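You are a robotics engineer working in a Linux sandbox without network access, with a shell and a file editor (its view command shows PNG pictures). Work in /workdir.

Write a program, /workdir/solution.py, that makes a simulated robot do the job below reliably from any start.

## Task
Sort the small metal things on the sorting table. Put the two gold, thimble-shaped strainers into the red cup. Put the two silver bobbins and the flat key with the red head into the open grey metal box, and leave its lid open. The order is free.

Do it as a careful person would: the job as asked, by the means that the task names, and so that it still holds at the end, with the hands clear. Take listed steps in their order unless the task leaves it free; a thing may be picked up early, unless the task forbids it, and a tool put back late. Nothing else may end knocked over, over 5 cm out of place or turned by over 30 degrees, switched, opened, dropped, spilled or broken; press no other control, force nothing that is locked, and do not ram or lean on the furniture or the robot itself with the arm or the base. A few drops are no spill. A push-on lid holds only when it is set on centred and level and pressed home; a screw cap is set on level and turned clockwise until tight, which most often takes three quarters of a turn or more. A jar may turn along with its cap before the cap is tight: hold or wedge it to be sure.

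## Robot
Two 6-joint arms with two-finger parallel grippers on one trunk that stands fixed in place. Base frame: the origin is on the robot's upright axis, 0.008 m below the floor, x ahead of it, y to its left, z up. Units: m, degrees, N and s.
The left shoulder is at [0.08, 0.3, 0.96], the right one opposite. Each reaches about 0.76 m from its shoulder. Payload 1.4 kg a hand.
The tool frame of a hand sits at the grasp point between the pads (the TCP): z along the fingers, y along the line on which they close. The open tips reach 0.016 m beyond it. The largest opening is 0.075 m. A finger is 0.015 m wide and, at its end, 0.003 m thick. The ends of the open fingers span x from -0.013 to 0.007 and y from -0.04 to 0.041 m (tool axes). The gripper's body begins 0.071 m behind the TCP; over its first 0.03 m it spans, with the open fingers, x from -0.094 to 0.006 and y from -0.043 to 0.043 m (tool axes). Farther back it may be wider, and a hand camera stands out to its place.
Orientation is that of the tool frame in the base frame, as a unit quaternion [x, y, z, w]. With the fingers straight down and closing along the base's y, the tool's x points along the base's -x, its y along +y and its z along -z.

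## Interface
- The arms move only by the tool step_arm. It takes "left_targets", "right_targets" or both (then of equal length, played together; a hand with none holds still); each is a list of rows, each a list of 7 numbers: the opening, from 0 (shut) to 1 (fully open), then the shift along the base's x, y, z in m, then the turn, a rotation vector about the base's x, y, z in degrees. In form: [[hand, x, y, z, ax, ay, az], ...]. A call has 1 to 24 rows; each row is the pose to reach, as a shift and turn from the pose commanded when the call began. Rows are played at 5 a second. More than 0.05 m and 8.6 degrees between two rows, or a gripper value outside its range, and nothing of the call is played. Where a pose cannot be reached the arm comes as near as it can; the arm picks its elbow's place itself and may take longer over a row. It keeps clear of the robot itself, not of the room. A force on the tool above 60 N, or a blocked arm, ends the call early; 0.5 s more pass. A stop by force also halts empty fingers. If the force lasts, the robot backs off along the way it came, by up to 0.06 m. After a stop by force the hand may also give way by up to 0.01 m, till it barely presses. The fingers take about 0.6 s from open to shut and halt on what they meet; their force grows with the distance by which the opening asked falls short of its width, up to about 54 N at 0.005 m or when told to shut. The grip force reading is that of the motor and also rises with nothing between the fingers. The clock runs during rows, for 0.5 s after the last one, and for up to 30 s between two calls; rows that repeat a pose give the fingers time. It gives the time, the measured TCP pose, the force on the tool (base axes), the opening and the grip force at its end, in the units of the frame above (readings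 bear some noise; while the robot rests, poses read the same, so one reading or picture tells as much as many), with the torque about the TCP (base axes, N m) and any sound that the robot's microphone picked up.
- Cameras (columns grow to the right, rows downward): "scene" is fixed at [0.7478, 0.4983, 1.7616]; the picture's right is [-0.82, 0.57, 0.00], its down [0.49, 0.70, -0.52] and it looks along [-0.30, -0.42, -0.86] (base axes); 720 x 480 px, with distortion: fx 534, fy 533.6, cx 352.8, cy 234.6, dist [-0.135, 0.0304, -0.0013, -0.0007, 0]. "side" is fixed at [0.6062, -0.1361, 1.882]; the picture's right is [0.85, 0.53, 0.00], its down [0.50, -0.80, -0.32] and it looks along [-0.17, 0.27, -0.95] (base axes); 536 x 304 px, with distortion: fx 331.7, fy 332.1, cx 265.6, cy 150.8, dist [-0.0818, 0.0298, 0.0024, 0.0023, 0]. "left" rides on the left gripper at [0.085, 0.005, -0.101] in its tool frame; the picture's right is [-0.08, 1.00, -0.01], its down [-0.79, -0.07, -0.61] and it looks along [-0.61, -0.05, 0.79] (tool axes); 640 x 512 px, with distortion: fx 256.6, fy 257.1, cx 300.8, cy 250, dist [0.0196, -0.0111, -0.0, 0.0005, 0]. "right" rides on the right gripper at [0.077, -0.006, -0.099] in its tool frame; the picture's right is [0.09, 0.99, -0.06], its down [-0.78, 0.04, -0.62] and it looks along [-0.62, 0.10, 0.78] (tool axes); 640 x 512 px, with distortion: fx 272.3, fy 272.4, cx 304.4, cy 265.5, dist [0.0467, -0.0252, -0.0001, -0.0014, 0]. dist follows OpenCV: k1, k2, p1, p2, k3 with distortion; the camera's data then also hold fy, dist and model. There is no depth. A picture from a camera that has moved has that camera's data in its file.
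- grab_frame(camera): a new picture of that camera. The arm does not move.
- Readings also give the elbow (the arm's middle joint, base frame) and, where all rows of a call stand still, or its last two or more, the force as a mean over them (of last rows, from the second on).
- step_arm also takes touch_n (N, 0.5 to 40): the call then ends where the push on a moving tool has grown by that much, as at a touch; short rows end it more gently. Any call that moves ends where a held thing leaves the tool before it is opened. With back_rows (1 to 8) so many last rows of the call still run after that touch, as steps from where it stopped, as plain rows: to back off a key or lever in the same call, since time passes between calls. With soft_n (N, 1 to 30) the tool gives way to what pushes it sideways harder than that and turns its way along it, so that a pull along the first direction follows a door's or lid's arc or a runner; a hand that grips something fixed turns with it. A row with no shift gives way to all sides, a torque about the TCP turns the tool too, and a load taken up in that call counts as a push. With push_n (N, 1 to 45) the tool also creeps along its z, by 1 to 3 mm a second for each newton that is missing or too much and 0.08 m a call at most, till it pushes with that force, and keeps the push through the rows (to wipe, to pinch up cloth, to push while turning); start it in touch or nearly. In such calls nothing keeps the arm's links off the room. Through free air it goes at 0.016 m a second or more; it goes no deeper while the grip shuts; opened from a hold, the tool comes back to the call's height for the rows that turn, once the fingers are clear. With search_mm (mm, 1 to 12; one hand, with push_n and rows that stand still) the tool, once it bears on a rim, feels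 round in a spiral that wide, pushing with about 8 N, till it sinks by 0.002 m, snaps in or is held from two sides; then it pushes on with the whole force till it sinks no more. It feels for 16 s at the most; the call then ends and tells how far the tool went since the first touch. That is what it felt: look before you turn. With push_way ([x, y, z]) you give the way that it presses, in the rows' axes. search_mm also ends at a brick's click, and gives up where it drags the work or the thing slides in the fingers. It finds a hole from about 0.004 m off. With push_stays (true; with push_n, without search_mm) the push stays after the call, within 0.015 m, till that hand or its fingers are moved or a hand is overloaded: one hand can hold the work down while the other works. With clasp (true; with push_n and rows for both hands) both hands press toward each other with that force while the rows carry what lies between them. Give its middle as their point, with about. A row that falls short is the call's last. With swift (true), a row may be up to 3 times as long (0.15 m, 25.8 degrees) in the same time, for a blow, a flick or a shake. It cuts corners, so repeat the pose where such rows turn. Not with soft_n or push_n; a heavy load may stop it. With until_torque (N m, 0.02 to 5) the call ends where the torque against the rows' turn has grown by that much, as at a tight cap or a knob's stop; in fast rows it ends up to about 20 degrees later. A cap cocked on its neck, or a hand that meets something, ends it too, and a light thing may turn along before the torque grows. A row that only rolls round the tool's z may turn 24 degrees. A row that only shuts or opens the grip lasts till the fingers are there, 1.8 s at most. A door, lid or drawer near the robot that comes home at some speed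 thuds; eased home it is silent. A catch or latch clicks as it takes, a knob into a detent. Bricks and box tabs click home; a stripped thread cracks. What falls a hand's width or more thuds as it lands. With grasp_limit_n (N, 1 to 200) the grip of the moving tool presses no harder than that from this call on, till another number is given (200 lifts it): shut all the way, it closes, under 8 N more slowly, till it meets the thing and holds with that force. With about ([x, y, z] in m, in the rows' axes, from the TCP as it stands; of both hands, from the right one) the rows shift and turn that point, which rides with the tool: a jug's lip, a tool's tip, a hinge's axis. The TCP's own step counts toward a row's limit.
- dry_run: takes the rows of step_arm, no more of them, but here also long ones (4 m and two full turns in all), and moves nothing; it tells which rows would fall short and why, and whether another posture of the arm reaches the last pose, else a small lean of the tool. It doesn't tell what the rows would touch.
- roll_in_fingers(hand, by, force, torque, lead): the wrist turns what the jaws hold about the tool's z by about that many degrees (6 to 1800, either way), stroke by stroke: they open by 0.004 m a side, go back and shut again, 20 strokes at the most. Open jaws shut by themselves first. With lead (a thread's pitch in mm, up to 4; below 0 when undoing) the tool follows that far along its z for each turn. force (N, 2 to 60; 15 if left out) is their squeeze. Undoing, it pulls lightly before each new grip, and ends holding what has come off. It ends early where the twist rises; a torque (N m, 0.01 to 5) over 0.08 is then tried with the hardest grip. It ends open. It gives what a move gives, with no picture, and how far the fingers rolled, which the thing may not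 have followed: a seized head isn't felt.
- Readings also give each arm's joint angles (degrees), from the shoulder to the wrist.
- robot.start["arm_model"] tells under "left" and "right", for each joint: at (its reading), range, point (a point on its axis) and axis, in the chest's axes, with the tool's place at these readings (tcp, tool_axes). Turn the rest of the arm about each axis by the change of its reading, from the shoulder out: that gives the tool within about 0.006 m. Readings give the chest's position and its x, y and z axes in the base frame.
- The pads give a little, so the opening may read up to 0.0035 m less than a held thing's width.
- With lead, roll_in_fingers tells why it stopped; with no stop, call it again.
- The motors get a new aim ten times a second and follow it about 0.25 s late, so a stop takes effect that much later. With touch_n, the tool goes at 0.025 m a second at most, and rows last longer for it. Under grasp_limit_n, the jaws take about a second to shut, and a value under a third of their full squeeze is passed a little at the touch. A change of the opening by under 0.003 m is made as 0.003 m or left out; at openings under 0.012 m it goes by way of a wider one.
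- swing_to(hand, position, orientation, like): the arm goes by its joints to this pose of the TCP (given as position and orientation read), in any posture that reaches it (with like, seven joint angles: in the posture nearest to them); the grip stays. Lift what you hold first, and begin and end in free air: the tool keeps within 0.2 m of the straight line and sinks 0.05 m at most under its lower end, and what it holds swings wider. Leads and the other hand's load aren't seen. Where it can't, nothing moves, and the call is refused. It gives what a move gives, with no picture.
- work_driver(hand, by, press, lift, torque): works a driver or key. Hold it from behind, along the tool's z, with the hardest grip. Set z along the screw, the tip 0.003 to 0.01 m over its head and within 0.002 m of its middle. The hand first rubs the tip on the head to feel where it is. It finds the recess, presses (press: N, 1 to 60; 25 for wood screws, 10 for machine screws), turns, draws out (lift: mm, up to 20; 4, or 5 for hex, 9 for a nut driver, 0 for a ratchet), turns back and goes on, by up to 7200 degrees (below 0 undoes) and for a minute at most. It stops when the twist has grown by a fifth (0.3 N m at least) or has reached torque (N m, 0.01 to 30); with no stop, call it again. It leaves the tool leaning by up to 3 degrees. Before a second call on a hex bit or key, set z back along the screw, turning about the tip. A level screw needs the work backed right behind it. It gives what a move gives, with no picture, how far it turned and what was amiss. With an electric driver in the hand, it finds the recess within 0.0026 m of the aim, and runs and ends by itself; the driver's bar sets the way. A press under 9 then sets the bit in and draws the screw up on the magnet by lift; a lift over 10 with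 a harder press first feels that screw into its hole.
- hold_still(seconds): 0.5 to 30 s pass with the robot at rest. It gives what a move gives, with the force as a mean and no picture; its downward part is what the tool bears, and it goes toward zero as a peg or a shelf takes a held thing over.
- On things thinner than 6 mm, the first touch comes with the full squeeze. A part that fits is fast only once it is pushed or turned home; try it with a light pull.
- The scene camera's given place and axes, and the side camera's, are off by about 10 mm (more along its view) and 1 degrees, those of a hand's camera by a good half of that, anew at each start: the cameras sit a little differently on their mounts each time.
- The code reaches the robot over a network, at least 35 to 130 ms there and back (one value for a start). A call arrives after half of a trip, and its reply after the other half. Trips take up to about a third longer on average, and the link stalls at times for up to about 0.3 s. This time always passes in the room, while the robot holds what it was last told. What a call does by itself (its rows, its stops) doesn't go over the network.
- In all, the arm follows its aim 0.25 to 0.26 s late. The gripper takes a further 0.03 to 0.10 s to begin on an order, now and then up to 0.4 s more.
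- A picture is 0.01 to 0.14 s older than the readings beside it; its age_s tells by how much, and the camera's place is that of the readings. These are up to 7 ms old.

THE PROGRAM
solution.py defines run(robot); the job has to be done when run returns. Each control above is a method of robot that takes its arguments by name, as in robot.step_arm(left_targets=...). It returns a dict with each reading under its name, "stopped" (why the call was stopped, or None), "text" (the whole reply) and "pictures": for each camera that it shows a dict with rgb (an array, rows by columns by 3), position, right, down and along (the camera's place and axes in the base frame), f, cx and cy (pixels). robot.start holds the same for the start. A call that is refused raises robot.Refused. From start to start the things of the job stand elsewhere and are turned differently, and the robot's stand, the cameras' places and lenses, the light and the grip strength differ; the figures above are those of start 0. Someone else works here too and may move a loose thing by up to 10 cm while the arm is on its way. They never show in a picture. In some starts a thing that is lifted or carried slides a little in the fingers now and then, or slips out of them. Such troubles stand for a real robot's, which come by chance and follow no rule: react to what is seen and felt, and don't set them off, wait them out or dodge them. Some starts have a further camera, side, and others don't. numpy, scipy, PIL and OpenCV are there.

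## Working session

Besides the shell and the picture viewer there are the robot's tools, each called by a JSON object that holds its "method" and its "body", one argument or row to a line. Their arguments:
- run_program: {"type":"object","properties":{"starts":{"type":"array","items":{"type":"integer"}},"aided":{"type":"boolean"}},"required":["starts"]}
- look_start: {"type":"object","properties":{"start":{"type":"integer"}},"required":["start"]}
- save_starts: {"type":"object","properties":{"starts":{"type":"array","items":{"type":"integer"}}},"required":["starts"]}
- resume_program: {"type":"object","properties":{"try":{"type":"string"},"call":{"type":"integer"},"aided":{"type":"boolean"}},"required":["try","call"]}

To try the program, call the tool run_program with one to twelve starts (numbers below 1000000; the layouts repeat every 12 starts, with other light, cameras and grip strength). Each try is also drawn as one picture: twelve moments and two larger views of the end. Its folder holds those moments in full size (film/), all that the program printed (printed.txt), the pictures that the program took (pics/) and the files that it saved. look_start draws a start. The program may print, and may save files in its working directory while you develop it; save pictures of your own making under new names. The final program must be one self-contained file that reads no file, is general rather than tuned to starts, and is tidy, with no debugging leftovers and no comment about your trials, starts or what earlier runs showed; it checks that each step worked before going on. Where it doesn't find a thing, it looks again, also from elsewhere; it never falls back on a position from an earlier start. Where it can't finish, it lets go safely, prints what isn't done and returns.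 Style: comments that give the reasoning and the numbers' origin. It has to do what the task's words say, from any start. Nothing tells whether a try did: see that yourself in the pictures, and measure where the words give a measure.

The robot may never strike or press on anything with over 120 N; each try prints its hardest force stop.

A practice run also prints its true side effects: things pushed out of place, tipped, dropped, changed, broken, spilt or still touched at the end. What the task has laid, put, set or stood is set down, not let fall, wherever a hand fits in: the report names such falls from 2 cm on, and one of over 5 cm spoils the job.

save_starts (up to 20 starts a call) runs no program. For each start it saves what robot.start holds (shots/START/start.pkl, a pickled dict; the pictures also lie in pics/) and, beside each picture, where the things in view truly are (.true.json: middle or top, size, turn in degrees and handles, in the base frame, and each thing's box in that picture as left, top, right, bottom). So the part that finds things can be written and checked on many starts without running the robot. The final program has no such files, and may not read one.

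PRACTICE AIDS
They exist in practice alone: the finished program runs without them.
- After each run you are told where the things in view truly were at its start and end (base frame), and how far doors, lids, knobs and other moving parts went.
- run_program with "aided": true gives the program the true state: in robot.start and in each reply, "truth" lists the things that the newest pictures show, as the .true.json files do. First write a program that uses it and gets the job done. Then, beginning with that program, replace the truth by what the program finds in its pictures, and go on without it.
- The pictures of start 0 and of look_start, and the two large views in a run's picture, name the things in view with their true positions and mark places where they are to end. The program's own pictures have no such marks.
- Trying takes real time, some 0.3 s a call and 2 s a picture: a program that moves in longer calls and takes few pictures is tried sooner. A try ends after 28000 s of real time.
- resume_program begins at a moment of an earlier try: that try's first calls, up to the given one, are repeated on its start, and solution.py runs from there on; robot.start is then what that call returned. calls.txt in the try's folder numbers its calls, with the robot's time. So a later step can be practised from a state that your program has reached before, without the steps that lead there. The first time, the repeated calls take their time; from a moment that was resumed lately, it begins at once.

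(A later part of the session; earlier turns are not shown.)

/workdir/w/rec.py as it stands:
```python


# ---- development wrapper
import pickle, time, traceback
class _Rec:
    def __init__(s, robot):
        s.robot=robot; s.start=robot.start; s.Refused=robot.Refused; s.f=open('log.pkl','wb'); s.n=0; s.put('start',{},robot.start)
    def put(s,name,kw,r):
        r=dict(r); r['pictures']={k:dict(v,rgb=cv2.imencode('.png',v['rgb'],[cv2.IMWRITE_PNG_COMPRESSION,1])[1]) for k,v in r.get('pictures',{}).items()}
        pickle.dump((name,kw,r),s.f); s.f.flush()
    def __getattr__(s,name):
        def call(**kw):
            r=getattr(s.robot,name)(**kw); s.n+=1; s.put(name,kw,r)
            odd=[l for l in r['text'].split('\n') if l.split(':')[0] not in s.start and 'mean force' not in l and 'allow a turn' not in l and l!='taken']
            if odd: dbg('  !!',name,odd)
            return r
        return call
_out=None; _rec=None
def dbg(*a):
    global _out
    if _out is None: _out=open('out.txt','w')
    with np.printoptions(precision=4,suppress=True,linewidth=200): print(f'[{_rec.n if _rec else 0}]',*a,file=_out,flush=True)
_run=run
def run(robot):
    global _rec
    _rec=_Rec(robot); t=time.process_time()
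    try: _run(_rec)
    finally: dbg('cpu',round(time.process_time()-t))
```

```bash
cd /workdir && wc -l src/*.py && cat src/a_base.py src/b_arm.py src/c_shapes.py
```

```text
  118 src/a_base.py
   65 src/b_arm.py
  101 src/c_shapes.py
  146 src/d_views.py
   98 src/e_calib.py
  274 src/f_scene.py
  146 src/g_plan.py
  101 src/h_hand.py
  279 src/i_job.py
 1328 total
"""Sorts two strainers into the red cup, and two bobbins and a key into the open box.

The arms read their pose some degrees wrong and the hand cameras sit some millimetres off their
data, which is too much for things of 25 mm. So the hands first look round the table, and these
errors are solved for from the pictures. Things are then found by colour and contrast, and placed
by fitting their outlines. Each one is measured again from close by just before it is gripped, its
vessel likewise, and grips and paths are chosen against a model of what stands on the table.

Lengths are in metres and angles in degrees, but for joint vectors, which are in radians.
"""
from collections import Counter
from contextlib import suppress
from copy import copy
from dataclasses import dataclass, replace
from functools import cache, cached_property
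from itertools import combinations, cycle

import cv2
import numpy as np
from scipy import ndimage
from scipy.spatial import ConvexHull
from scipy.spatial.transform import Rotation

UP = np.array([0.0, 0.0, 1.0])


class Setback(Exception):
    """A step did not work; the hands have to get clear and look again."""


class Slip(Setback):
    """What a hand carried has left its fingers."""


def turn(axis, angle):
    """Rotation matrices about x, y or z (axis 0, 1 or 2) for an array of angles in radians."""
    angle = np.asarray(angle, float)
    i, j = (axis + 1) % 3, (axis + 2) % 3
    matrix = np.zeros(angle.shape + (3, 3))
    matrix[..., axis, axis] = 1
    matrix[..., i, i] = matrix[..., j, j] = np.cos(angle)
    matrix[..., j, i] = np.sin(angle)
    matrix[..., i, j] = -np.sin(angle)
    return matrix


def yawed(degrees):
    return turn(2, np.radians(degrees))


def grid(*axes):
    """All combinations of the given values, one to a row."""
    return np.stack(np.meshgrid(*axes, indexing="ij"), -1).reshape(-1, len(axes)).astype(float)


def steps(reach, step):
    count = round(reach / step)
    return np.arange(-count, count + 1) * step


def length(vectors):
    return np.linalg.norm(vectors, axis=-1)


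# ------------------------------------------------------------------------------------- the arms

SIDE = {"left": 1.0, "right": -1.0}
# Link measures, taken from the joints' points in robot.start["arm_model"].
SHOULDER_OUT, UPPER_ARM, FOREARM, WRIST = 0.02, 0.264, 0.2523, 0.074
STRAIGHT_ELBOW = np.radians(13.76)
WRIST_TO_TCP = np.array([0.044, 0.0, 0.1663])
# The joints' ranges less 4 degrees for settling; the elbow keeps a bend, as it is hard to steer
# when straight, and the arm stays in front of the robot.
JOINT_LOW = np.radians([-80, -30, 28, -84, -70, -112])
JOINT_HIGH = np.radians([80, 114, 160, 84, 70, 112])


def arm_root(side):
    return np.array([0.06, 0.3 * SIDE[side], 0.96])


def tool_axes(heading, tilt, lean=0.0):
    """Fingers down and swung forward by tilt toward heading; lean slants their closing line."""
    down = np.diag([-1.0, 1.0, -1.0])
    return yawed(heading) @ turn(0, np.radians(lean)) @ turn(1, -np.radians(tilt)) @ down


def forward(side, joints):
    """Place and axes of the tool for joint vectors."""
    swing, shoulder, elbow, wrist, sway, roll = np.moveaxis(joints, -1, 0)
    plane = turn(2, swing)
    pitch = shoulder + elbow + wrist
    place = arm_root(side) + SHOULDER_OUT * plane[..., 0]
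    for angle, link in ((shoulder, UPPER_ARM), (shoulder + elbow - STRAIGHT_ELBOW, FOREARM),
                        (pitch, WRIST)):
        place = place + link * (plane @ turn(1, angle))[..., 2]
    axes = plane @ turn(1, pitch) @ turn(0, -sway) @ turn(2, roll)
    return place + axes @ WRIST_TO_TCP, axes


def inverse(side, place, axes):
    """Joint vectors, elbow up, for tool poses; beyond reach the elbow comes out straight."""
    wrist = place - axes @ WRIST_TO_TCP - arm_root(side)
    swing = np.arctan2(wrist[..., 1], wrist[..., 0])
    local = turn(2, -swing) @ axes
    sway = np.arcsin(np.clip(local[..., 1, 2], -1, 1))
    roll = np.arctan2(local[..., 1, 0], local[..., 1, 1])
    pitch = np.arctan2(local[..., 0, 2], local[..., 2, 2]) % (2 * np.pi)
    out = length(wrist[..., :2]) - SHOULDER_OUT - WRIST * np.sin(pitch)
    up = wrist[..., 2] - WRIST * np.cos(pitch)
    cosine = (out ** 2 + up ** 2 - UPPER_ARM ** 2 - FOREARM ** 2) / (2 * UPPER_ARM * FOREARM)
    bend = np.arccos(np.clip(cosine, -1, 1))
    shoulder = np.arctan2(out, up) - np.arctan2(FOREARM * np.sin(bend),
                                                UPPER_ARM + FOREARM * np.cos(bend))
    elbow = bend + STRAIGHT_ELBOW
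    return np.stack([swing, shoulder, elbow, pitch - shoulder - elbow, sway, roll], -1)


def read_pose(reply, side):
    return (np.array(reply[f"{side}_position"]),
            Rotation.from_quat(reply[f"{side}_orientation"]).as_matrix())


def camera_axes(picture):
    return Rotation.from_matrix(
        np.column_stack([picture["right"], picture["down"], picture["along"]])).as_matrix()


class Arm:
    """Where an arm's tool and camera truly are for given joint readings."""

    def __init__(self, side, start):
        self.side = side
        place, axes = read_pose(start, side)
        self.mount_place = (start["pictures"][side]["position"] - place) @ axes
        self.mount_axes = axes.T @ camera_axes(start["pictures"][side])
        self.fingers_seen = np.zeros(3)  # where the camera sees the TCP, going by its own data
        self.white = np.ones(3)
        self.set_errors(np.zeros(16))

    def set_errors(self, errors):
        """Six joint offsets, sag, a shift of the whole arm, and turn and shift of the camera."""
        self.offsets = errors[:6]
        self.sag = np.radians(1.35) + errors[6]  # the shoulder's give for each metre of reach
        # At the rest pose the TCP reads nearly right, in spite of the offsets.
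        rest = np.array([0.4, 0.3 * SIDE[self.side], 0.885])
        joints = inverse(self.side, rest, tool_axes(0, 0))
        self.shift = rest - forward(self.side, joints + self.joint_errors(rest))[0] + errors[7:10]
        twist = Rotation.from_rotvec(errors[10:13]).as_matrix()
        self.eye_place = twist @ (self.mount_place - self.fingers_seen) + errors[13:16]
        self.eye_axes = twist @ self.mount_axes

    def joint_errors(self, place):
        reach = length((place - arm_root(self.side))[..., :2])
        return self.offsets + self.sag * reach[..., None] * np.eye(6)[1]

    def true_pose(self, joints):
        errors = self.joint_errors(forward(self.side, joints + self.offsets)[0] + self.shift)
        place, axes = forward(self.side, joints + errors)
        return place + self.shift, axes

    def joints_for(self, place, axes):
        """Joint readings that give a true pose, and whether they are within range."""
        joints = inverse(self.side, place - self.shift, axes) - self.joint_errors(place)
        return joints, ((joints > JOINT_LOW) & (joints < JOINT_HIGH)).all(-1)

    def eye(self, place, axes):
        return place + axes @ self.eye_place, axes @ self.eye_axes

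    def bearing(self, place):
        way = place - arm_root(self.side)
        return np.degrees(np.arctan2(way[..., 1], way[..., 0]))

    def reaching(self, place, axes):
        """Joints for a pose, with the fingers swung outward as far as it takes to reach it."""
        outward = yawed(self.bearing(place))
        swung = outward @ turn(1, -np.radians(np.arange(0, 80, 0.5))) @ outward.T @ axes
        joints, possible = self.joints_for(place, swung)
        if not possible.any():
            raise Setback(f"{place.round(2)} is out of the {self.side} arm's reach")
        return joints[possible.argmax()]


# ----------------------------------------------------------------------------------- the things


def lathed(*profile):
    """Points of a round convex part, from pairs of radius and height in millimetres."""
    angles = np.arange(32) * np.pi / 16 + 0.01
    return np.concatenate([np.column_stack([r * np.cos(angles), r * np.sin(angles), np.full(32, z)])
                           for r, z in profile]) / 1000


def block(x0, x1, half_width, z0, z1, rounding=1):
    """Points of a block with rounded upright edges, from millimetres."""
    points = lathed((rounding, z0), (rounding, z1))
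    points[:, 0] += np.where(points[:, 0] > 0, x1 - rounding, x0 + rounding) / 1000
    points[:, 1] += np.sign(points[:, 1]) * (half_width - rounding) / 1000
    return points


def tipped(parts, degrees):
    """The same thing fallen over toward x, with its middle above the origin."""
    parts = [part @ turn(1, np.radians(degrees)).T for part in parts]
    low, high = np.vstack(parts).min(0), np.vstack(parts).max(0)
    return [part - [(low[0] + high[0]) / 2, 0, low[2]] for part in parts]


# Sections through a finger in the tool frame at its tip, its knee and its root, measured in the
# hand cameras' pictures; y counts from the pad.
FINGER = np.array([[[6, 0.3, 16], [6, 2.8, 16], [-6.1, 2.8, 16], [-6.1, 0.3, 16]],
                   [[6.4, 0.3, -11.5], [6.4, 7.5, -11.5], [-27.4, 7.5, -11.5], [-27.4, 0.3, -11.5]],
                   [[6, 3, -58], [6, 27.2, -58], [-83, 14, -58], [-83, 8, -58]]]) / 1000
WIDEST = 0.075


def finger_parts(gap):
    return [(FINGER[k:k + 2].reshape(-1, 3) + [0, gap / 2, 0]) * [1, side, 1]
            for side in (1, -1) for k in (0, 1)]


# Things as convex parts about the middle of their foot, at their usual size. The key's blade
# points along x, and so does the box from its lock to its hinge.
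STRAINER = [lathed((16, 0), (16, 7.5)), lathed((12.5, 7.5), (10.5, 35.5), (1, 40))]
BOBBIN = [lathed((12.3, 0), (12.3, 1.5)), lathed((5, 0), (5, 14)), lathed((12.3, 12.5), (12.3, 14))]
RIM = block(-82.5, 82.5, 125, 51, 52, 7)
LID = np.vstack([block(-165, 0, 125, 2, 3, 7), block(-162, -3, 122, 23, 24, 7)])
LID_AXES, HINGE = turn(1, np.radians(105)), np.array([0.0855, 0, 0.056])
SHAPES = {
    "strainer": STRAINER,
    "fallen strainer": tipped(STRAINER, 101),
    "bobbin": BOBBIN,
    "fallen bobbin": tipped(BOBBIN, 90),
    "key": [block(-13, 13, 13, 0, 6, 2), block(12, 43, 4.5, 2, 4)],
    "cup": [lathed((38.5, 0), (44.5, 50))],
    "tray": [np.vstack([block(-63, 63, 98, 0, 1, 12), block(-65, 65, 100, 11, 12.5, 12)])],
    "box": [np.vstack([block(-78.5, 78.5, 121, 1, 2, 7), RIM]), RIM, LID @ LID_AXES.T + HINGE],
    "open fingers": finger_parts(WIDEST),
}


@cache
def hulls(shape):
    return [ConvexHull(part) for part in SHAPES[shape]]


def silhouette(hull, eye):
    """The edges between the faces of a hull that an eye sees and those that it does not: their
    ends, from the eye, and the outward normals of the planes through them and the eye."""
    facing = hull.equations[:, :3] @ eye + hull.equations[:, 3] > 0
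    face, corner = np.nonzero(facing[:, None] & ~facing[hull.neighbors])
    ends = hull.points[hull.simplices[face[:, None], (corner[:, None] + [1, 2]) % 3]] - eye
    normals = np.cross(ends[:, 0], ends[:, 1])
    normals *= np.sign(normals @ (eye - hull.points.mean(0)))[:, None]
    return ends, normals / length(normals)[:, None]


@dataclass(frozen=True, eq=False)
class Thing:
    shape: str
    place: np.ndarray
    yaw: float = 0.0
    scale: float = 1.0
    match: float = 0.0  # how well its outline was seen in the pictures

    @property
    def kind(self):
        return self.shape.removeprefix("fallen ")

    def to_base(self, points):
        return self.place + self.scale * np.asarray(points) @ yawed(self.yaw).T

    def to_own(self, points):
        return (points - self.place) @ yawed(self.yaw) / self.scale

    def parts(self):
        return [self.to_base(part) for part in SHAPES[self.shape]]

    def changed(self, by):
        """Shifted by x, y and z, turned and scaled."""
        return replace(self, place=self.place + by[:3], yaw=self.yaw + by[3],
                       scale=self.scale + by[4])
```

```bash
cd /workdir && cat src/d_views.py src/e_calib.py
```

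```text
# --------------------------------------------------------------------------------- the pictures

FINE, MEDIUM, COARSE = 0.7, 3.0, 7.0  # blurs in pixels at which outlines are fitted
# Ranges of hue and saturation once the camera's colour cast is taken out.
COLOURS = {"cup": (-20, 14, 0.5, 1), "key": (-25, 11, 0.2, 1), "tray": (13, 42, 0.18, 1),
           "strainer": (35, 65, 0.35, 1), "box": (200, 250, 0.04, 0.25), "bobbin": (0, 360, 0, 0.22)}


def sample(image, pixels):
    return cv2.remap(image, np.asarray(pixels, np.float32), None, cv2.INTER_LINEAR,
                     borderMode=cv2.BORDER_REPLICATE)


class View:
    """A hand camera's picture with the pose that it was taken from."""

    def __init__(self, picture, arm, in_front):
        """in_front holds the convex parts, in the tool frame, of the fingers and their load."""
        self.rgb, self.arm, self.in_front, self.blurred = picture["rgb"], arm, in_front, {}
        self.lens = np.array([[picture["f"], 0, picture["cx"]],
                              [0, picture["fy"], picture["cy"]], [0, 0, 1]])
        self.distortion = np.array(picture["dist"], float)
        axes = camera_axes(picture) @ arm.mount_axes.T
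        self.joints = inverse(arm.side, picture["position"] - axes @ arm.mount_place, axes)
        self.update_pose()

    def update_pose(self, slack=0.0):
        self.tool = self.arm.true_pose(self.joints + slack)
        self.place, self.axes = self.arm.eye(*self.tool)

    def project(self, points):
        """Pixels of points; those far out of view are put outside the picture."""
        local = (points - self.place) @ self.axes
        depth = np.maximum(local[..., 2], 1e-6)
        x, y = local[..., 0] / depth, local[..., 1] / depth
        k1, k2, p1, p2, _ = self.distortion
        square = x * x + y * y
        bulge = 1 + square * (k1 + k2 * square) + 2 * (p1 * y + p2 * x)
        pixels = np.stack([x * bulge + p2 * square, y * bulge + p1 * square], -1)
        pixels = pixels * self.lens.diagonal()[:2] + self.lens[:2, 2]
        pixels[square > 2.6] = -99  # beyond the corners, where the lens formula folds back
        return pixels

    @cached_property
    def free(self):
        """Mask of the pixels that the hand itself does not cover."""
        mask = np.zeros(self.rgb.shape[:2], np.uint8)
        place, axes = self.tool
        body = self.project(place + np.array([[0.006, 0, -0.056]]) @ axes.T)
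        mask[1:int(body[0, 1]), 1:-1] = 1
        for part in self.in_front:
            hull = cv2.convexHull(self.project(place + part @ axes.T).astype(np.int32))
            cv2.fillConvexPoly(mask, hull, 0)
        return cv2.erode(mask, np.ones((9, 9), np.uint8))

    def shows(self, pixels):
        rows, columns = self.free.shape
        return self.free[np.clip(pixels[..., 1], 0, rows - 1).astype(int),
                         np.clip(pixels[..., 0], 0, columns - 1).astype(int)] > 0

    def lab(self, blur):
        if blur not in self.blurred:
            lab = cv2.cvtColor(self.rgb.astype(np.float32) / 255, cv2.COLOR_RGB2Lab)
            self.blurred[blur] = cv2.GaussianBlur(lab, (0, 0), blur)
        return self.blurred[blur]

    @cached_property
    def hsv(self):
        return cv2.cvtColor((self.rgb / self.arm.white).astype(np.float32), cv2.COLOR_RGB2HSV)

    def has_colour(self, kind, pixels):
        hue, saturation, _ = np.moveaxis(sample(self.hsv, pixels.round()), -1, 0)
        first, last, least, most = COLOURS[kind]
        return ((hue - first) % 360 <= last - first) & (saturation >= least) & (saturation <= most)

    def outline(self, thing, scene=None):
        """Points on the visible outline of a thing, and its outward normals in the picture."""
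        eye = thing.to_own(self.place)
        cones = [silhouette(hull, eye) for hull in hulls(thing.shape)]
        ends, normals = (np.concatenate(each) for each in zip(*cones))
        owners = np.repeat(np.arange(len(cones)), [len(cone[1]) for cone in cones])
        # The points are spaced evenly as the camera sees them.
        distances = length(ends)
        spans = length(np.diff(ends / distances[..., None], axis=1))[:, 0] * self.lens[0, 0]
        starts = np.cumsum(spans) - spans
        along = np.arange(0, spans.sum(), np.clip(spans.sum() / 150, 2, 8))
        edge = np.searchsorted(starts, along, "right") - 1
        share = (along - starts[edge]) / spans[edge]
        weights = np.column_stack([1 - share, share]) / distances[edge]
        rays = (ends[edge] * weights[..., None]).sum(1) / weights.sum(1, keepdims=True)
        points = thing.to_base(eye + rays)
        seen = self.shows(self.project(points))
        if thing.kind != "box":  # whose rims show against the rest of it
            for number, (_, sides) in enumerate(cones):
                outside = (rays @ sides.T).max(1, initial=0) > 0.002 * length(rays)
                seen &= outside | (owners[edge] == number)
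        if scene:
            seen[seen] = ~scene.hides(points[seen], self.place, thing.kind)
        normals = (normals[edge][seen] @ yawed(thing.yaw).T @ self.axes)[:, :2]
        return points[seen], normals / length(normals)[:, None]

    def edginess(self, pixels, normals, blur):
        """High where the colour changes across an outline and is calm just outside it."""
        def edge(at):
            step = normals * (0.3 + blur)
            change = sample(self.lab(blur), at + step) - sample(self.lab(blur), at - step)
            change = np.sqrt(np.einsum("...i,...i", change, change))
            return change / (change + 12)  # levels off, so that a faint edge all round wins

        return edge(pixels) - 0.5 * edge(pixels + normals * (2 + 2 * blur))

    def evenness(self, thing, scene):
        """How far all that lies some 4 mm outside a thing's outline has one colour, 0 to 1."""
        points, normals = self.outline(thing, scene)
        if not len(points):
            return 0.0
        margin = 3 + self.lens[0, 0] * 0.004 / length(self.place - thing.place)
        colours = sample(self.lab(FINE), [self.project(points) + margin * normals])[0]
        return np.mean(1 / (1 + (length(colours - np.median(colours, 0)) / 12) ** 2))


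def fit(thing, views, spread, scene=None, rounds=4, tries=200):
    """Moves a thing's outline onto the edges in the pictures, by random search in ever
    narrower rounds. spread tells how far x, y, z, yaw and scale may be out."""
    chance = np.random.default_rng(0)
    spread = np.array(spread, float)
    for _ in range(rounds):
        shares = np.vstack([np.zeros(5), chance.uniform(-1, 1, (tries, 5))])
        nudged = [thing.changed(nudge) for nudge in np.diag(spread) / 100]
        total, count = np.zeros(len(shares)), 15  # a scrap of an outline counts for little
        for view in views:
            points, normals = view.outline(thing, scene)
            if len(points) < 15:
                continue
            pixels, own = view.project(points), thing.to_own(points)
            slopes = np.array([view.project(other.to_base(own)) - pixels for other in nudged]) * 100
            reach = length(slopes).mean(1).max()
            blur = FINE if reach < 8 else MEDIUM if reach < 18 or spread[0] < 0.016 else COARSE
            moved = pixels + np.tensordot(shares, slopes, 1)
            total += view.edginess(moved, normals, blur).sum(1)
            count += len(points)
        thing = replace(thing.changed(shares[total.argmax()] * spread), match=total.max() / count)
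        spread *= 0.6
    return thing


# ---------------------------------------------------------------------------------- calibration

# How large an arm's errors tend to be, in the order of Arm.set_errors, and the play in its joints.
ERROR_SIZES = np.concatenate([np.radians([0.6, 0.4, 0.5, 3.5, 2, 3, 0.3]), [0.004] * 3,
                              np.radians([0.5] * 3), [0.0007] * 3])
PLAY = np.radians(0.15)
LOOSE_JOINTS = np.eye(6)[[0, 4, 5]]  # gravity holds the other three against one side of their play


def find_fingers(views):
    """Where a camera sees its own open fingers; in the mean picture only they stay sharp."""
    mean, arm = copy(views[0]), views[0].arm
    mean.rgb = np.mean([view.rgb for view in views], 0)
    mean.place, mean.axes = arm.mount_place, arm.mount_axes
    mean.free = np.zeros(mean.rgb.shape[:2], np.uint8)
    mean.free[1:int(mean.lens[1, 2]) + 65, 1:-1] = 1  # farther down the outline is not modelled
    return fit(Thing("open fingers", np.zeros(3)), [mean], [0.015, 0.015, 0.02, 0, 0],
               rounds=10, tries=1500).place


def colour_cast(views):
    """The middling colour of well-lit pixels, in a room that is mostly white and grey."""
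    colours = np.vstack([view.rgb[view.free > 0][::17] for view in views]).astype(float)
    colours = colours[(colours.max(1) < 245) & (colours.min(1) > 60)]
    return np.median(colours / colours.mean(1, keepdims=True), 0)


def features(view):
    """Rays in camera axes, sizes and RootSIFT descriptors of a picture's features."""
    def rays(pixels):
        """A stereographic map: in it things keep their shape when the wide camera turns."""
        flat = (pixels - [340, 280]) / 600
        square = (flat ** 2).sum(-1, keepdims=True)
        return np.concatenate([2 * flat, 1 - square], -1) / (1 + square)

    canvas = np.stack(np.meshgrid(np.arange(680), np.arange(440)), -1)
    source = view.project(view.place + rays(canvas) @ view.axes.T)
    spots, looks = cv2.SIFT_create(2000, contrastThreshold=0.015).detectAndCompute(
        sample(cv2.cvtColor(view.rgb, cv2.COLOR_RGB2GRAY), source), sample(view.free, source))
    pixels = np.array([spot.pt for spot in spots]) - 0.25  # SIFT's shift from doubling the size
    return (rays(pixels), np.array([spot.size for spot in spots]),
            np.sqrt(looks / looks.sum(1, keepdims=True)))


def shared_features(views):
    """View numbers, rays and a weight for features that are clearly each other's best match."""
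    found = [features(view) for view in views]
    numbers, rays, weights = [], [], []
    for (i, one), (j, other) in combinations(enumerate(found), 2):
        alike = one[2] @ other[2].T
        mine, theirs, back = np.arange(len(alike)), alike.argmax(1), alike.argmax(0)
        best = alike[mine, theirs]
        alike[mine, theirs] = 0
        clear = (1 - best < 0.8 ** 2 * (1 - alike.max(1))) & (back[theirs] == mine)  # Lowe's ratio
        mine, theirs = mine[clear], theirs[clear]
        numbers.append(np.tile([[i], [j]], len(mine)))
        rays.append([one[0][mine], other[0][theirs]])
        weights.append(1 / np.hypot(1, (one[1][mine] + other[1][theirs]) / 10))
    return np.hstack(numbers), np.hstack(rays), np.hstack(weights)


def calibrate(arms, views):
    """Finds the arms' errors as those for which the rays to one feature meet in all pictures.
    Returns how many pairs of rays then meet within a pixel."""
    for arm in arms:
        own = [view for view in views if view.arm is arm]
        arm.fingers_seen, arm.white = find_fingers(own), colour_cast(own)
        arm.set_errors(np.zeros(16))
    for view in views:
        view.update_pose()
    numbers, rays, sharpness = shared_features(views)

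    def misses(unknowns):
        """Misses in pixels; the unknowns count in multiples of their usual size."""
        errors, slack = np.split(unknowns, [16 * len(arms)])
        for arm, own in zip(arms, errors.reshape(-1, 16)):
            arm.set_errors(own * ERROR_SIZES)
        for view, own in zip(views, slack.reshape(-1, 3)):
            view.update_pose(PLAY * own @ LOOSE_JOINTS)
        places = np.array([view.place for view in views])[numbers]
        turned = np.einsum("knij,knj->kni", np.array([view.axes for view in views])[numbers], rays)
        across = np.cross(turned, places[1] - places[0])
        angles = (across[0] * turned[1]).sum(1) / np.hypot(*length(across))
        return angles * views[0].lens[0, 0] * sharpness

    unknowns = np.zeros(16 * len(arms) + 3 * len(views))
    for tolerance in (16, 8, 4, 4, 2, 2, 1, 1, 0.5, 0.5, 0.5):
        # Gauss-Newton steps, ever harder on false matches.
        now = misses(unknowns)
        slopes = np.array([misses(unknowns + nudge) - now
                           for nudge in np.eye(len(unknowns)) / 1000]) * 1000
        weighted = slopes * (tolerance / (tolerance ** 2 + now ** 2)) ** 2
        unknowns -= np.linalg.solve(weighted @ slopes.T + np.eye(len(unknowns)),
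                                    weighted @ now + unknowns)
    calibrate.cov = np.linalg.inv(weighted @ slopes.T + np.eye(len(unknowns))); calibrate.n=len(now) #DEV
    return (np.abs(misses(unknowns)) < 1).sum()
```

```bash
cd /workdir && cat src/f_scene.py src/g_plan.py
```

```text
# ------------------------------------------------------------------------------------ the table

CELL = 0.004
SEARCH_X, SEARCH_Y = np.arange(0.25, 0.9, CELL), np.arange(-0.65, 0.65, CELL)  # the arms' reach
HOME = {"strainer": "cup", "key": "box", "bobbin": "box"}
WANTED = {"key": 1, "strainer": 2, "bobbin": 2}  # the easiest to tell first
# Yaws from which an outline is tried. The box faces the robot, or it would hide its own floor.
YAWS = {"key": range(0, 360, 30), "fallen strainer": range(0, 360, 30),
        "fallen bobbin": range(0, 180, 45), "tray": range(0, 180, 10), "box": range(-45, 46, 5)}
# Half length, half width and corner radius of a vessel's wall at its foot, its outward slope,
# its height and the height of its floor.
WALLS = {"box": (0.078, 0.119, 0.006, 0.08, 0.053, 0.003),
         "cup": (0.0365, 0.0365, 0.0365, 0.13, 0.05, 0.004),
         "tray": (0.061, 0.096, 0.01, 0.15, 0.014, 0.004)}
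# About 0.6 of how well a true outline matches; chance matches nearly always stay below this.
LEAST_MATCH = {"bobbin": 0.2, "strainer": 0.24, "key": 0.29, "cup": 0.3, "tray": 0.33, "box": 0.21}
SURE = 1.25  # times that


def certainty(thing):
    return thing.match / LEAST_MATCH[thing.kind]


def best_first(things):
    return sorted(things, key=lambda thing: -thing.match)


def cells_at(height):
    return grid(SEARCH_X, SEARCH_Y, [height]).reshape(len(SEARCH_X), -1, 3)


def plan_distance(points, half_x, half_y, rounding):
    """Signed distance from a rectangle with rounded corners."""
    x, y = np.abs(points[..., 0]) - half_x + rounding, np.abs(points[..., 1]) - half_y + rounding
    return corner_distance(x, y) - rounding


def corner_distance(a, b):
    """Signed distance from where two signed distances, square to each other, are both negative."""
    return np.hypot(np.maximum(a, 0), np.maximum(b, 0)) + np.minimum(np.maximum(a, b), 0)


def wall_distance(vessel, points):
    *plan, slope, height, _ = WALLS[vessel.kind]
    own = vessel.to_own(points)
    across = np.abs(plan_distance(own, *plan) - slope * np.clip(own[..., 2], 0, height)) - 0.0015
    distance = corner_distance(across, own[..., 2] - height)
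    if vessel.kind == "box":
        lid = (own - HINGE) @ LID_AXES - [-0.081, 0, 0.016]
        lock = length(own - [-0.08, 0, 0.036]) - 0.012
        lid = corner_distance(plan_distance(lid, 0.085, 0.126, 0), np.abs(lid[..., 2]) - 0.016)
        distance = np.minimum.reduce([distance, lid, lock])
    return distance * vessel.scale


def thing_distance(thing, points):
    own, distances = thing.to_own(points), []
    for part in SHAPES[thing.shape]:
        half = np.ptp(part, axis=0) / 2
        local = own - part.min(0) - half
        flat = plan_distance(local, half[0], half[1], 0.002 if thing.shape in YAWS else half[0])
        distances.append(corner_distance(flat, np.abs(local[..., 2]) - half[2]))
    return np.min(distances, 0)


def inside(vessel, points):
    return plan_distance(vessel.to_own(points), *WALLS[vessel.kind][:3]) < 0


def blobs(top):
    """How much each cell of a top view differs from nearly all cells 24 mm away from it."""
    top = cv2.GaussianBlur(top, (0, 0), 1)
    ring = [(6, 0), (4, 4), (0, 6), (-4, 4), (-6, 0), (-4, -4), (0, -6), (4, -4)]
    contrast = np.sort([length(top - np.roll(top, way, (0, 1))) for way in ring], 0)[:3].mean(0)
    return contrast / (contrast + 10)


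def footprint(kind, yaw):
    """A filter for a top view: the mean within a thing's main part less the mean round it."""
    half_x, half_y, _ = np.ptp(SHAPES[kind][0], axis=0) / 2
    offsets = steps(np.hypot(half_x, half_y) + 0.03, CELL)
    cells = grid(offsets, offsets, [0]).reshape(len(offsets), -1, 3) @ yawed(yaw)
    distance = plan_distance(cells, half_x, half_y, 0 if kind in YAWS else half_x)
    within, around = distance < 0, np.abs(distance - 0.02) < 0.01
    return within / within.sum() - around / around.sum()


class Scene:
    """The table's height, and the vessels and small things on it as last seen."""

    def __init__(self, views):
        self.vessels, self.things, self.failures = {}, [], []
        # Only at the right height do all pictures put the flat tray in the same place.
        heights = np.arange(0.75, 0.95, 0.01)
        votes = [self.votes("tray", views, height) for height in heights]
        self.table = heights[np.argmax([(each ** 3).sum() / (each.sum() + 1) for each in votes])]
        trays = self.search("tray", views, height_spread=0.015)
        if not trays:
            raise Setback("the tray is not to be seen")
        self.table = trays[0].place[2]

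    def floor(self, points):
        height = np.full(np.shape(points)[:-1], self.table)
        for kind, vessel in self.vessels.items():
            height = np.where(inside(vessel, points), vessel.place[2] + WALLS[kind][-1], height)
        return height

    def grounded(self, thing):
        return replace(thing, place=np.append(thing.place[:2], self.floor(thing.place)))

    def distance(self, points, but=None):
        """Distance to the nearest wall or thing."""
        return np.min([wall_distance(vessel, points) for vessel in self.vessels.values()]
                      + [thing_distance(thing, points) for thing in self.things if thing is not but],
                      axis=0)

    def hides(self, points, eye, but=None):
        """Which points the box or the cup hides from a camera."""
        ways = (eye - points) / length(eye - points)[..., None]
        rays = points[..., None, :] + np.arange(0.005, 0.15, 0.005)[:, None] * ways[..., None, :]
        hidden = np.zeros(ways.shape[:-1], bool)
        for kind in self.vessels.keys() - {"tray", but}:
            hidden |= (wall_distance(self.vessels[kind], rays) < 0.001).any(-1)
        return hidden

    def showing(self, thing, views):
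        """The nearest of the pictures that show the top of a thing."""
        height = WALLS[thing.kind][4] if thing.kind in WALLS else SHAPES[thing.shape][-1][:, 2].max()
        top = thing.place[None] + height * UP
        views = [view for view in views if view.shows(view.project(top))[0]
                 and not self.hides(top, view.place, thing.kind)[0]]
        return sorted(views, key=lambda view: length(view.place - thing.place))[:8]

    def is_home(self, thing):
        return bool(inside(self.vessels[HOME[thing.kind]], thing.place))

    def tries(self, thing):
        """How often a hand has set out in vain for something at this place."""
        return sum(length(place - thing.place) < 0.02 for place in self.failures)

    @staticmethod
    def votes(kind, views, height):
        """For each cell of the table, the share of the pictures that show a kind's colour there."""
        cells = cells_at(height)
        votes, voters = 0.0, 0.1 * len(views)
        for view in views:
            pixels = view.project(cells)
            shown = view.shows(pixels)
            vote = shown & view.has_colour(kind, pixels)
            if kind == "bobbin":  # it has no colour of its own, but stands out from what is round it
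                vote = vote * blobs(sample(view.lab(FINE), pixels))
            elif kind in ("box", "cup"):  # seen at a slant they cover more than their foot
                vote &= view.has_colour(kind, view.project(cells + 0.04 * UP))
            votes, voters = votes + vote, voters + shown
        return votes / voters

    def vessel_at(self, guess, views, height_spread):
        """A vessel fitted to the pictures from a rough guess. Its walls and lid make it seem
        farther off than it is, so nearer places are tried as well, each in three sizes."""
        spread = np.array([0.03, 0.03, height_spread, 7 * (guess.shape in YAWS), 0.03])
        changes = grid(steps(0.03, 0.015) - 0.03, [0], [0], [0], steps(0.06, 0.06))
        fits = [guess.changed(by) for by in changes]
        for share, kept in ((1, 15), (0.5, 12), (0.25, 6), (0.1, 3)):
            fits = best_first(fit(each, views, share * spread, self, rounds=3, tries=400)
                              for each in fits[:kept])
        return fits[0]

    def thing_at(self, shape, guess, views):
        """A small thing of this shape fitted to the pictures, from a rough guess at where its
        main part is."""
        turnable, main = shape in YAWS, SHAPES[shape][0].mean(0)
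        fits = [Thing(shape, guess.place - yawed(yaw) @ main, yaw) for yaw in YAWS.get(shape, [0])]
        for reach, angle, kept in ((0.014, 15, 12), (0.008, 10, 3)):
            spread = [reach, reach, 0, angle * turnable, 0]
            fits = best_first(fit(self.grounded(each), views, spread, self) for each in fits[:kept])
        spread = [0.003, 0.003, 0.002, 4 * turnable, 0]
        thing = fit(self.grounded(fits[0]), views, spread, self, rounds=6, tries=300)
        # Chance matches come easier to what only a picture or two show. Those of a bobbin are
        # folds of cloth and corners, which do not lie apart from all else, and suit a shape that
        # is free to turn; those of the others are reflections, which are faint in colour.
        if guess.kind == "bobbin":
            trust = min(1, np.mean([view.evenness(thing, self) for view in views]) / 0.8)
            trust *= 0.85 ** turnable
        else:
            trust = min(1, guess.match / 0.2)
        self.__dict__.setdefault('det', []).append((thing, trust * .8, len(views), guess.place)) #DEV
        return replace(thing, match=thing.match * trust * min(1, (len(views) + 1) / 4))

    def search(self, kind, views, height_spread=0.003):
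        """All that looks like a thing of this kind, the best match first."""
        votes = self.votes(kind, views, self.table + 0.007)
        yaws = np.array(YAWS.get(kind, [0]))
        answers = np.array([cv2.filter2D(votes, -1, footprint(kind, yaw)) for yaw in yaws])
        answer = answers.max(0)
        peaks = answer == ndimage.maximum_filter(answer, 7 if kind in HOME else 15)
        cells = cells_at(self.table)
        reach = np.min([length((cells - arm_root(side))[..., :2]) for side in SIDE], 0)
        peaks &= (answer > 0.06) & (reach < 0.8)
        guesses = [Thing(kind, place, yaw, match=strength) for place, yaw, strength
                   in zip(cells[peaks], yaws[answers.argmax(0)[peaks]], answer[peaks])]
        found = []
        self.guesses = best_first(guesses) #DEV
        for guess in best_first(guesses)[:{"bobbin": 24, "strainer": 8, "key": 6}.get(kind, 3)]:
            nearest = self.showing(guess, views)
            if nearest and kind in WALLS:
                found.append(self.vessel_at(guess, nearest, height_spread))
            elif nearest:
                found += [self.thing_at(shape, guess, nearest)
                          for shape in (kind, f"fallen {kind}") if shape in SHAPES]
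        self.last = found #DEV
        dbg('search', kind, len(views), *[f'{t.shape[:3]} {t.place[:2].round(3)} {t.match:.2f};' for t in best_first(found)[:6] if certainty(t) > .8]) #DEV
        return best_first(thing for thing in found if certainty(thing) > 1)

    def remeasured(self, thing, views):
        """A known thing or vessel as fresh pictures show it, up to some 15 mm from its place.
        A vessel is large enough for its size to tell how far down it is, too."""
        vessel = thing.kind in WALLS
        start = thing.changed([0, 0, (self.table - thing.place[2]) * vessel, 0, 0])
        fits = []
        for reach, tries in ((0.004, 300), (0.009, 800)):
            spread = np.array([reach, reach, 0.004 * vessel, 4 * (thing.shape in YAWS), 0])
            fits.append(fit(fit(start, views, spread, self, tries=tries), views, spread / 4, self))
        found = best_first(fits)[0]
        dbg('   again', thing.shape, thing.place, np.round((found.place - thing.place) * 1000, 1), round(found.yaw - thing.yaw), round(found.match * 100)) #DEV
        return found

    def is_changed(self, view):
        """Whether something that is out on the table, near and in sight, is clearly gone."""
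        known = [*self.vessels.values(), *(thing for thing in self.things if not self.is_home(thing))]
        return any(certainty(self.remeasured(thing, [view])) < 0.6 for thing in known
                   if length(thing.place - view.place) < 0.3 and self.showing(thing, [view]))

    def update(self, old, new):
        if old.kind in WALLS:  # what lies in a vessel goes along with it
            self.vessels[old.kind] = new
            self.things = [replace(thing, place=new.to_base(old.to_own(thing.place)))
                           if inside(old, thing.place) else thing for thing in self.things]
        else:
            self.things = [new if thing is old else thing for thing in self.things]

    def find_vessel(self, kind, views):
        """Finds a vessel where it was, or else anywhere; likeliest as near as things get moved."""
        known = self.vessels.get(kind)
        found = [self.remeasured(known, self.showing(known, views) or views)] if known else []
        if not found or certainty(found[0]) < SURE:
            found += self.search(kind, views)
        found = [vessel for vessel in found if certainty(vessel) > 1]
        if not found:
            raise Setback(f"the {kind} is not to be seen")
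        known = known or found[0]
        best = max(found, key=lambda vessel: vessel.match * np.interp(
            length(vessel.place - known.place), [0.01, 0.02, 0.12, 0.2], [1, 0.85, 0.85, 0.7]))
        self.update(known, best)
        return best

    def find_all(self, views):
        """Finds everything afresh. What has been put away may be hidden by its vessel's walls,
        so it is taken to be there still unless it is seen more surely elsewhere."""
        for kind in WALLS:
            self.find_vessel(kind, views)
        put_away, self.things = best_first(filter(self.is_home, self.things)), []
        for kind, count in WANTED.items():
            others = len(self.things)
            for thing in self.search(kind, views):
                if self.distance(thing.place + 0.004 * UP) > 0.006:  # or it is part of another
                    self.things.append(thing)
            seen, unseen = self.things[others:], [thing for thing in put_away if thing.kind == kind]
            for thing in filter(self.is_home, seen):
                unseen = sorted(unseen, key=lambda other: length(other.place - thing.place))[1:]
            self.things[others:] = sorted(
                seen + unseen, key=lambda thing: 0.1 * self.tries(thing) - certainty(thing))[:count]
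        dbg('all', round(self.table, 4), *[f'\n     {t.shape} {t.place.round(4)} {t.yaw:.0f} {t.scale:.2f} {t.match:.2f}' for t in [*self.vessels.values(), *self.things]]) #DEV


# ------------------------------------------------------------------------------------- planning


@dataclass(frozen=True)
class Hold:
    """How a shape is taken."""
    point: tuple  # comes to lie between the pads
    width: float
    tips: float  # least height of the fingertips above its foot
    most_tilt: float
    across: tuple = ()  # headings against its yaw, if it is not round


HOLDS = {
    # High on the mesh, so that the fingers need hardly enter the cup.
    "strainer": Hold((0, 0, 0.03), 0.021, 0.015, 55),
    "fallen strainer": Hold((0.002, 0, 0.012), 0.023, 0.004, 50, (0, 180)),
    "bobbin": Hold((0, 0, 0.01), 0.025, 0.005, 30),
    "fallen bobbin": Hold((0, 0, 0.0125), 0.025, 0.004, 40, (0, 90, 180, 270)),
    # The head is 6 mm high, so the tips go down until they rest lightly beside it.
    "key": Hold((0, 0, 0.003), 0.026, -0.002, 18, (0, 180)),
}
SPARE, LET_GO = 0.022, 0.007  # how much wider than a thing the fingers come to it and leave it


@dataclass(frozen=True, eq=False)
class Pose:
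    place: np.ndarray
    axes: np.ndarray
    cost: float = 0.0

    def shifted(self, by):
        return Pose(self.place + by, self.axes)


def hand_balls(arm, gap):
    """Balls (x, y, z, radius in the tool frame) that stand for the fingers, body and camera."""
    shares = np.linspace(0, 1, 8)[:, None, None]
    edges = np.concatenate([FINGER, FINGER[:, 1:3].mean(1, keepdims=True)], 1)
    finger = np.vstack([(edges[k] * (1 - shares) + edges[k + 1] * shares).reshape(-1, 3)
                        for k in (0, 1)]) + [0, gap / 2, 0]
    fingers = np.pad(np.vstack([finger, finger * [1, -1, 1]]), ((0, 0), (0, 1)))
    body = grid([-0.085, -0.045, -0.003], [-0.036, -0.012, 0.012, 0.036], [-0.068, -0.095], [0.015])
    return np.vstack([fingers, body, [*arm.eye_place - [0.008, 0, 0], 0.02], [-0.11, 0, -0.16, 0.04]])


def carried(points, place, axes):
    """Points of the tool frame in the base frame, for one pose or many."""
    return place[..., None, :] + points[:, :3] @ np.swapaxes(axes, -1, -2)


def room(scene, balls, place, axes, but=None):
    """How far the hand stays from everything; only the fingers may come down to the floor."""
    points, radii = carried(balls, place, axes), balls[:, 3]
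    above = np.where(radii > 0, points[..., 2] - scene.table - 0.004, np.inf)
    return (np.minimum(scene.distance(points, but), above) - radii).min(-1)


def cheapest(arm, places, axes, costs, room_at):
    """Of the poses within reach, the one that costs least once tight room is charged for."""
    joints, possible = arm.joints_for(places, axes)
    # The straighter the elbow, the less surely the hand stops where it is sent.
    costs = costs + (np.maximum(45 - np.degrees(joints[:, 2]), 0) / 15) ** 2
    order = np.argsort(costs)
    order = order[possible[order]]
    best = None
    for first in range(0, len(order), 200):
        batch = order[first:first + 200]
        if best and best.cost <= costs[batch[0]]:
            break
        free = room_at(places[batch], axes[batch])
        totals = costs[batch] + (np.maximum(0.01 - free, 0) / 0.004) ** 2
        totals[free < 0.0015] = np.inf
        if totals.min() < (best.cost if best else np.inf):
            best = Pose(places[batch[totals.argmin()]], axes[batch[totals.argmin()]], totals.min())
    if not best:
        raise Setback(f"the {arm.side} hand has no room or reach for it")
    return best


def plan_grip(arm, scene, thing):
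    """The pose at which to shut the fingers on a thing."""
    hold, bearing = HOLDS[thing.shape], arm.bearing(thing.place)
    # Far out the fingers cannot point down. Taken at the tilt that its vessel will call for,
    # the thing arrives there level.
    goal = scene.vessels[HOME[thing.kind]].place + [0.01, 0, 0.05]
    outward = arm.true_pose(arm.reaching(goal, tool_axes(arm.bearing(goal), 12)))[1]
    wish = min(np.degrees(np.arccos(-outward[2, 2])) + 2, hold.most_tilt)
    headings = thing.yaw + np.array(hold.across) if hold.across else bearing + steps(100, 10)
    heading, skew, tilt, lean = grid(headings, steps(24 * bool(hold.across), 8),
                                     np.arange(-24, 57, 3), steps(32, 4)).T
    axes = tool_axes(heading + skew, tilt, lean)
    places = thing.to_base(hold.point) - axes @ [-0.001, 0, 0.006]
    ends = FINGER[0] + [0, hold.width / 2, 0]
    lowest = carried(np.vstack([ends, ends * [1, -1, 1]]), places, axes)[..., 2].min(1)
    too_deep = np.maximum(thing.place[2] + hold.tips - lowest, 0)
    places += axes[..., 2] / axes[:, 2, 2:] * too_deep[:, None]
    askew = np.abs((heading + skew - bearing + 180) % 360 - 180)
    costs = askew / 60 + np.abs(tilt - wish) / 12 + (skew / 10) ** 2 + np.abs(lean) / 3
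    balls = np.vstack([hand_balls(arm, hold.width + spare) for spare in (0, SPARE)])
    return cheapest(arm, places, axes, costs, lambda *pose: room(scene, balls, *pose, thing))


def load_points(thing, grip):
    """A gripped thing's points in the tool frame; the shutting fingers centre it."""
    points = (np.vstack(thing.parts())[::2] - grip.place) @ grip.axes
    middle = (thing.to_base(HOLDS[thing.shape].point) - grip.place) @ grip.axes
    return points - [0, middle[1], 0]


def plan_release(arm, scene, thing, grip):
    """The pose at which to let go, in its vessel, of a thing that was taken with this grip."""
    vessel = scene.vessels[HOME[thing.kind]]
    bearing = arm.bearing(vessel.place)
    others = [other.place for other in scene.things
              if other is not thing and inside(vessel, other.place)]
    if vessel.kind == "cup":
        # Two collars just fit side by side. They go left and right, as the arm is surer of its
        # swing than of its reach.
        angles = np.arange(0, 360, 30)
        spots = vessel.place + 0.017 * yawed(bearing + angles)[..., 0]
        spot_costs = 6 * np.cos(np.radians(angles)) ** 2
    else:
        spots = vessel.to_base(grid([-0.04, -0.02, 0, 0.02], steps(0.07, 0.035), [0]))
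        spot_costs = length(spots - vessel.to_base([-0.01, -0.035, 0])) / 0.02
    if others:
        spot_costs = spot_costs / 10 + sum(np.maximum(0.065 - length(spots - other), 0) / 0.003
                                           for other in others)
    spot, askew, tip, fall = grid(range(len(spots)), steps(45, 15), np.arange(-30, 46, 3),
                                  np.arange(0.002, 0.043, 0.003)).T
    heading = np.degrees(np.arctan2(-grip.axes[0, 1], grip.axes[1, 1]))
    motion = yawed(bearing) @ turn(1, -np.radians(tip)) @ yawed(askew - heading)
    axes, load = motion @ grip.axes, load_points(thing, grip)
    places = spots[spot.astype(int)] + motion @ (grip.place - thing.place)
    places[:, 2] = scene.floor(vessel.place) + fall - (axes[:, 2] @ load.T).min(1)
    costs = (spot_costs[spot.astype(int)] - spot_costs.min() + np.abs(askew) / 45
             + (tip / 18) ** 2 + (fall / 0.01) ** 2)
    balls = hand_balls(arm, HOLDS[thing.shape].width + LET_GO)

    def room_at(*pose):
        beside_load = scene.distance(carried(load, *pose), thing).min(1)
        return np.minimum(room(scene, balls, *pose, thing), 4 * (beside_load + 0.0015))

    return cheapest(arm, places, axes, costs, room_at)
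```

```bash
cd /workdir && cat src/h_hand.py; cat w/mk.sh
```

```text
# ----------------------------------------------------------------------------------------- moving

# By how much friction keeps each joint behind its command, whichever way it last went.
FRICTION_LAG = np.radians([0.17, 0.48, 0.43, 0.3, 0.26, 0.24])
BRISK, LADEN, GENTLE = 0.04, 0.025, 0.008  # metres a row
GRIP_FORCE = 20  # ample for a few grams, and kind to the mesh


class Hand:
    """Drives one arm to true poses."""

    def __init__(self, robot, side):
        self.robot, self.side, self.arm = robot, side, Arm(side, robot.start)
        self.reply, self.lag = robot.start, np.zeros(6)
        self.opening, self.load = WIDEST, None

    def joints(self):
        return inverse(self.side, *read_pose(self.reply, self.side))

    def pose(self):
        return Pose(*self.arm.true_pose(self.joints()))

    def gap(self):
        return self.reply[f"{self.side}_finger_gap"]

    def holds(self):
        return self.opening == 0 and self.gap() > 0.004

    def look(self):
        picture = self.robot.grab_frame(camera=self.side)["pictures"][self.side]
        load = [] if self.load is None else [self.load * 1.15]  # it may have slid a little
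        return View(picture, self.arm, finger_parts(self.gap()) + load)

    def play(self, path, **options):
        """Plays joint vectors as rows, each ahead by the friction's lag. Rows count from the
        last command, which is taken to be that far ahead of the reading."""
        # On a short way it is unsure which joints turn back, and a wrong guess would overshoot.
        far = length(self.arm.true_pose(path[-1])[0] - self.pose().place) > 0.022
        for first in range(0, len(path), 24):
            last = self.joints()
            commands = [last + self.lag]
            for joints in path[first:first + 24]:
                self.lag = np.clip(self.lag + 2 * far * (joints - last), -FRICTION_LAG, FRICTION_LAG)
                commands.append(joints + self.lag)
                last = joints
            places, axes = forward(self.side, np.array(commands))
            turns = Rotation.from_matrix(axes[1:] @ axes[0].T).as_rotvec(degrees=True)
            rows = np.column_stack([np.full(len(turns), self.opening / WIDEST),
                                    places[1:] - places[0], turns])
            try:
                self.reply = self.robot.step_arm(**{f"{self.side}_targets": rows.tolist()}, **options)
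            except self.robot.Refused as refusal:
                raise Setback(str(refusal)) from refusal
            if self.load is not None and not self.holds():
                self.load = None
                raise Slip("the load slipped out of the fingers")
            if self.reply["stopped"]:
                self.lag = np.zeros(6)
                raise Setback(f"the arm was stopped: {self.reply['stopped']}")

    def line(self, start, goal):
        """Joints along a straight line of the TCP, the tool turning as the joints would have it."""
        ends = [self.arm.reaching(pose.place, pose.axes) for pose in (start, goal)]
        axes = self.arm.true_pose(np.linspace(*ends, 20))[1]
        return np.array([self.arm.reaching(*pose)
                         for pose in zip(np.linspace(start.place, goal.place, 20), axes)])

    def move(self, goal, pace=None):
        """Goes straight to a pose, easing in and out."""
        pace = pace or (BRISK if self.load is None else LADEN)
        path = np.vstack([self.joints(), self.line(self.pose(), goal)[1:]])
        places, axes = forward(self.side, path)
        turns = Rotation.from_matrix(axes[1:] @ np.swapaxes(axes[:-1], 1, 2)).magnitude()
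        effort = np.maximum(length(np.diff(places, axis=0)) / pace, np.degrees(turns) / 6.5)
        reached = np.append(0, np.cumsum(effort))
        count = int(np.ceil(reached[-1])) + 2
        speeds = np.minimum(3, np.minimum(np.arange(count) + 1, count - np.arange(count)))
        marks = np.append(np.cumsum(speeds) / speeds.sum(), 1) * reached[-1]
        self.play(np.column_stack([np.interp(marks, reached, angles) for angles in path.T]))
        dbg('  move', self.side[0], goal.place, 'err', np.round((self.pose().place - goal.place) * 1000, 1), 'tilt', round(np.degrees(np.arccos(-self.pose().axes[2, 2]))), self.reply[self.side + '_ft_force'], self.gap()) #DEV

    def lower(self, goal):
        """Comes down to a pose in short steps, as only those end where they are aimed.
        Returns how far above it the hand stays, which is much if it rests on something."""
        self.move(goal.shifted(0.018 * UP), GENTLE)
        above, lost = self.pose().place[2] - goal.place[2], 0.0
        for _ in range(4):
            # Friction swallows up to a centimetre of the way; if more is lost, the hand presses.
            if above < 0.0025 or lost > 0.012:
                break
            aim = max(above - 0.015, 0)
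            self.move(goal.shifted(aim * UP), GENTLE)
            above = self.pose().place[2] - goal.place[2]
            lost += above - aim
        return above

    def set_fingers(self, opening):
        self.opening, self.load = opening, None
        self.play([self.joints()] * 3, grasp_limit_n=GRIP_FORCE)


#!/bin/sh
cd /workdir; cat src/*.py w/rec.py > solution.py; (cat src/*.py; echo; echo 'def dbg(*a):'; echo '    if VERB: print(*a)'; echo 'VERB=[]') > w/sol.py
```

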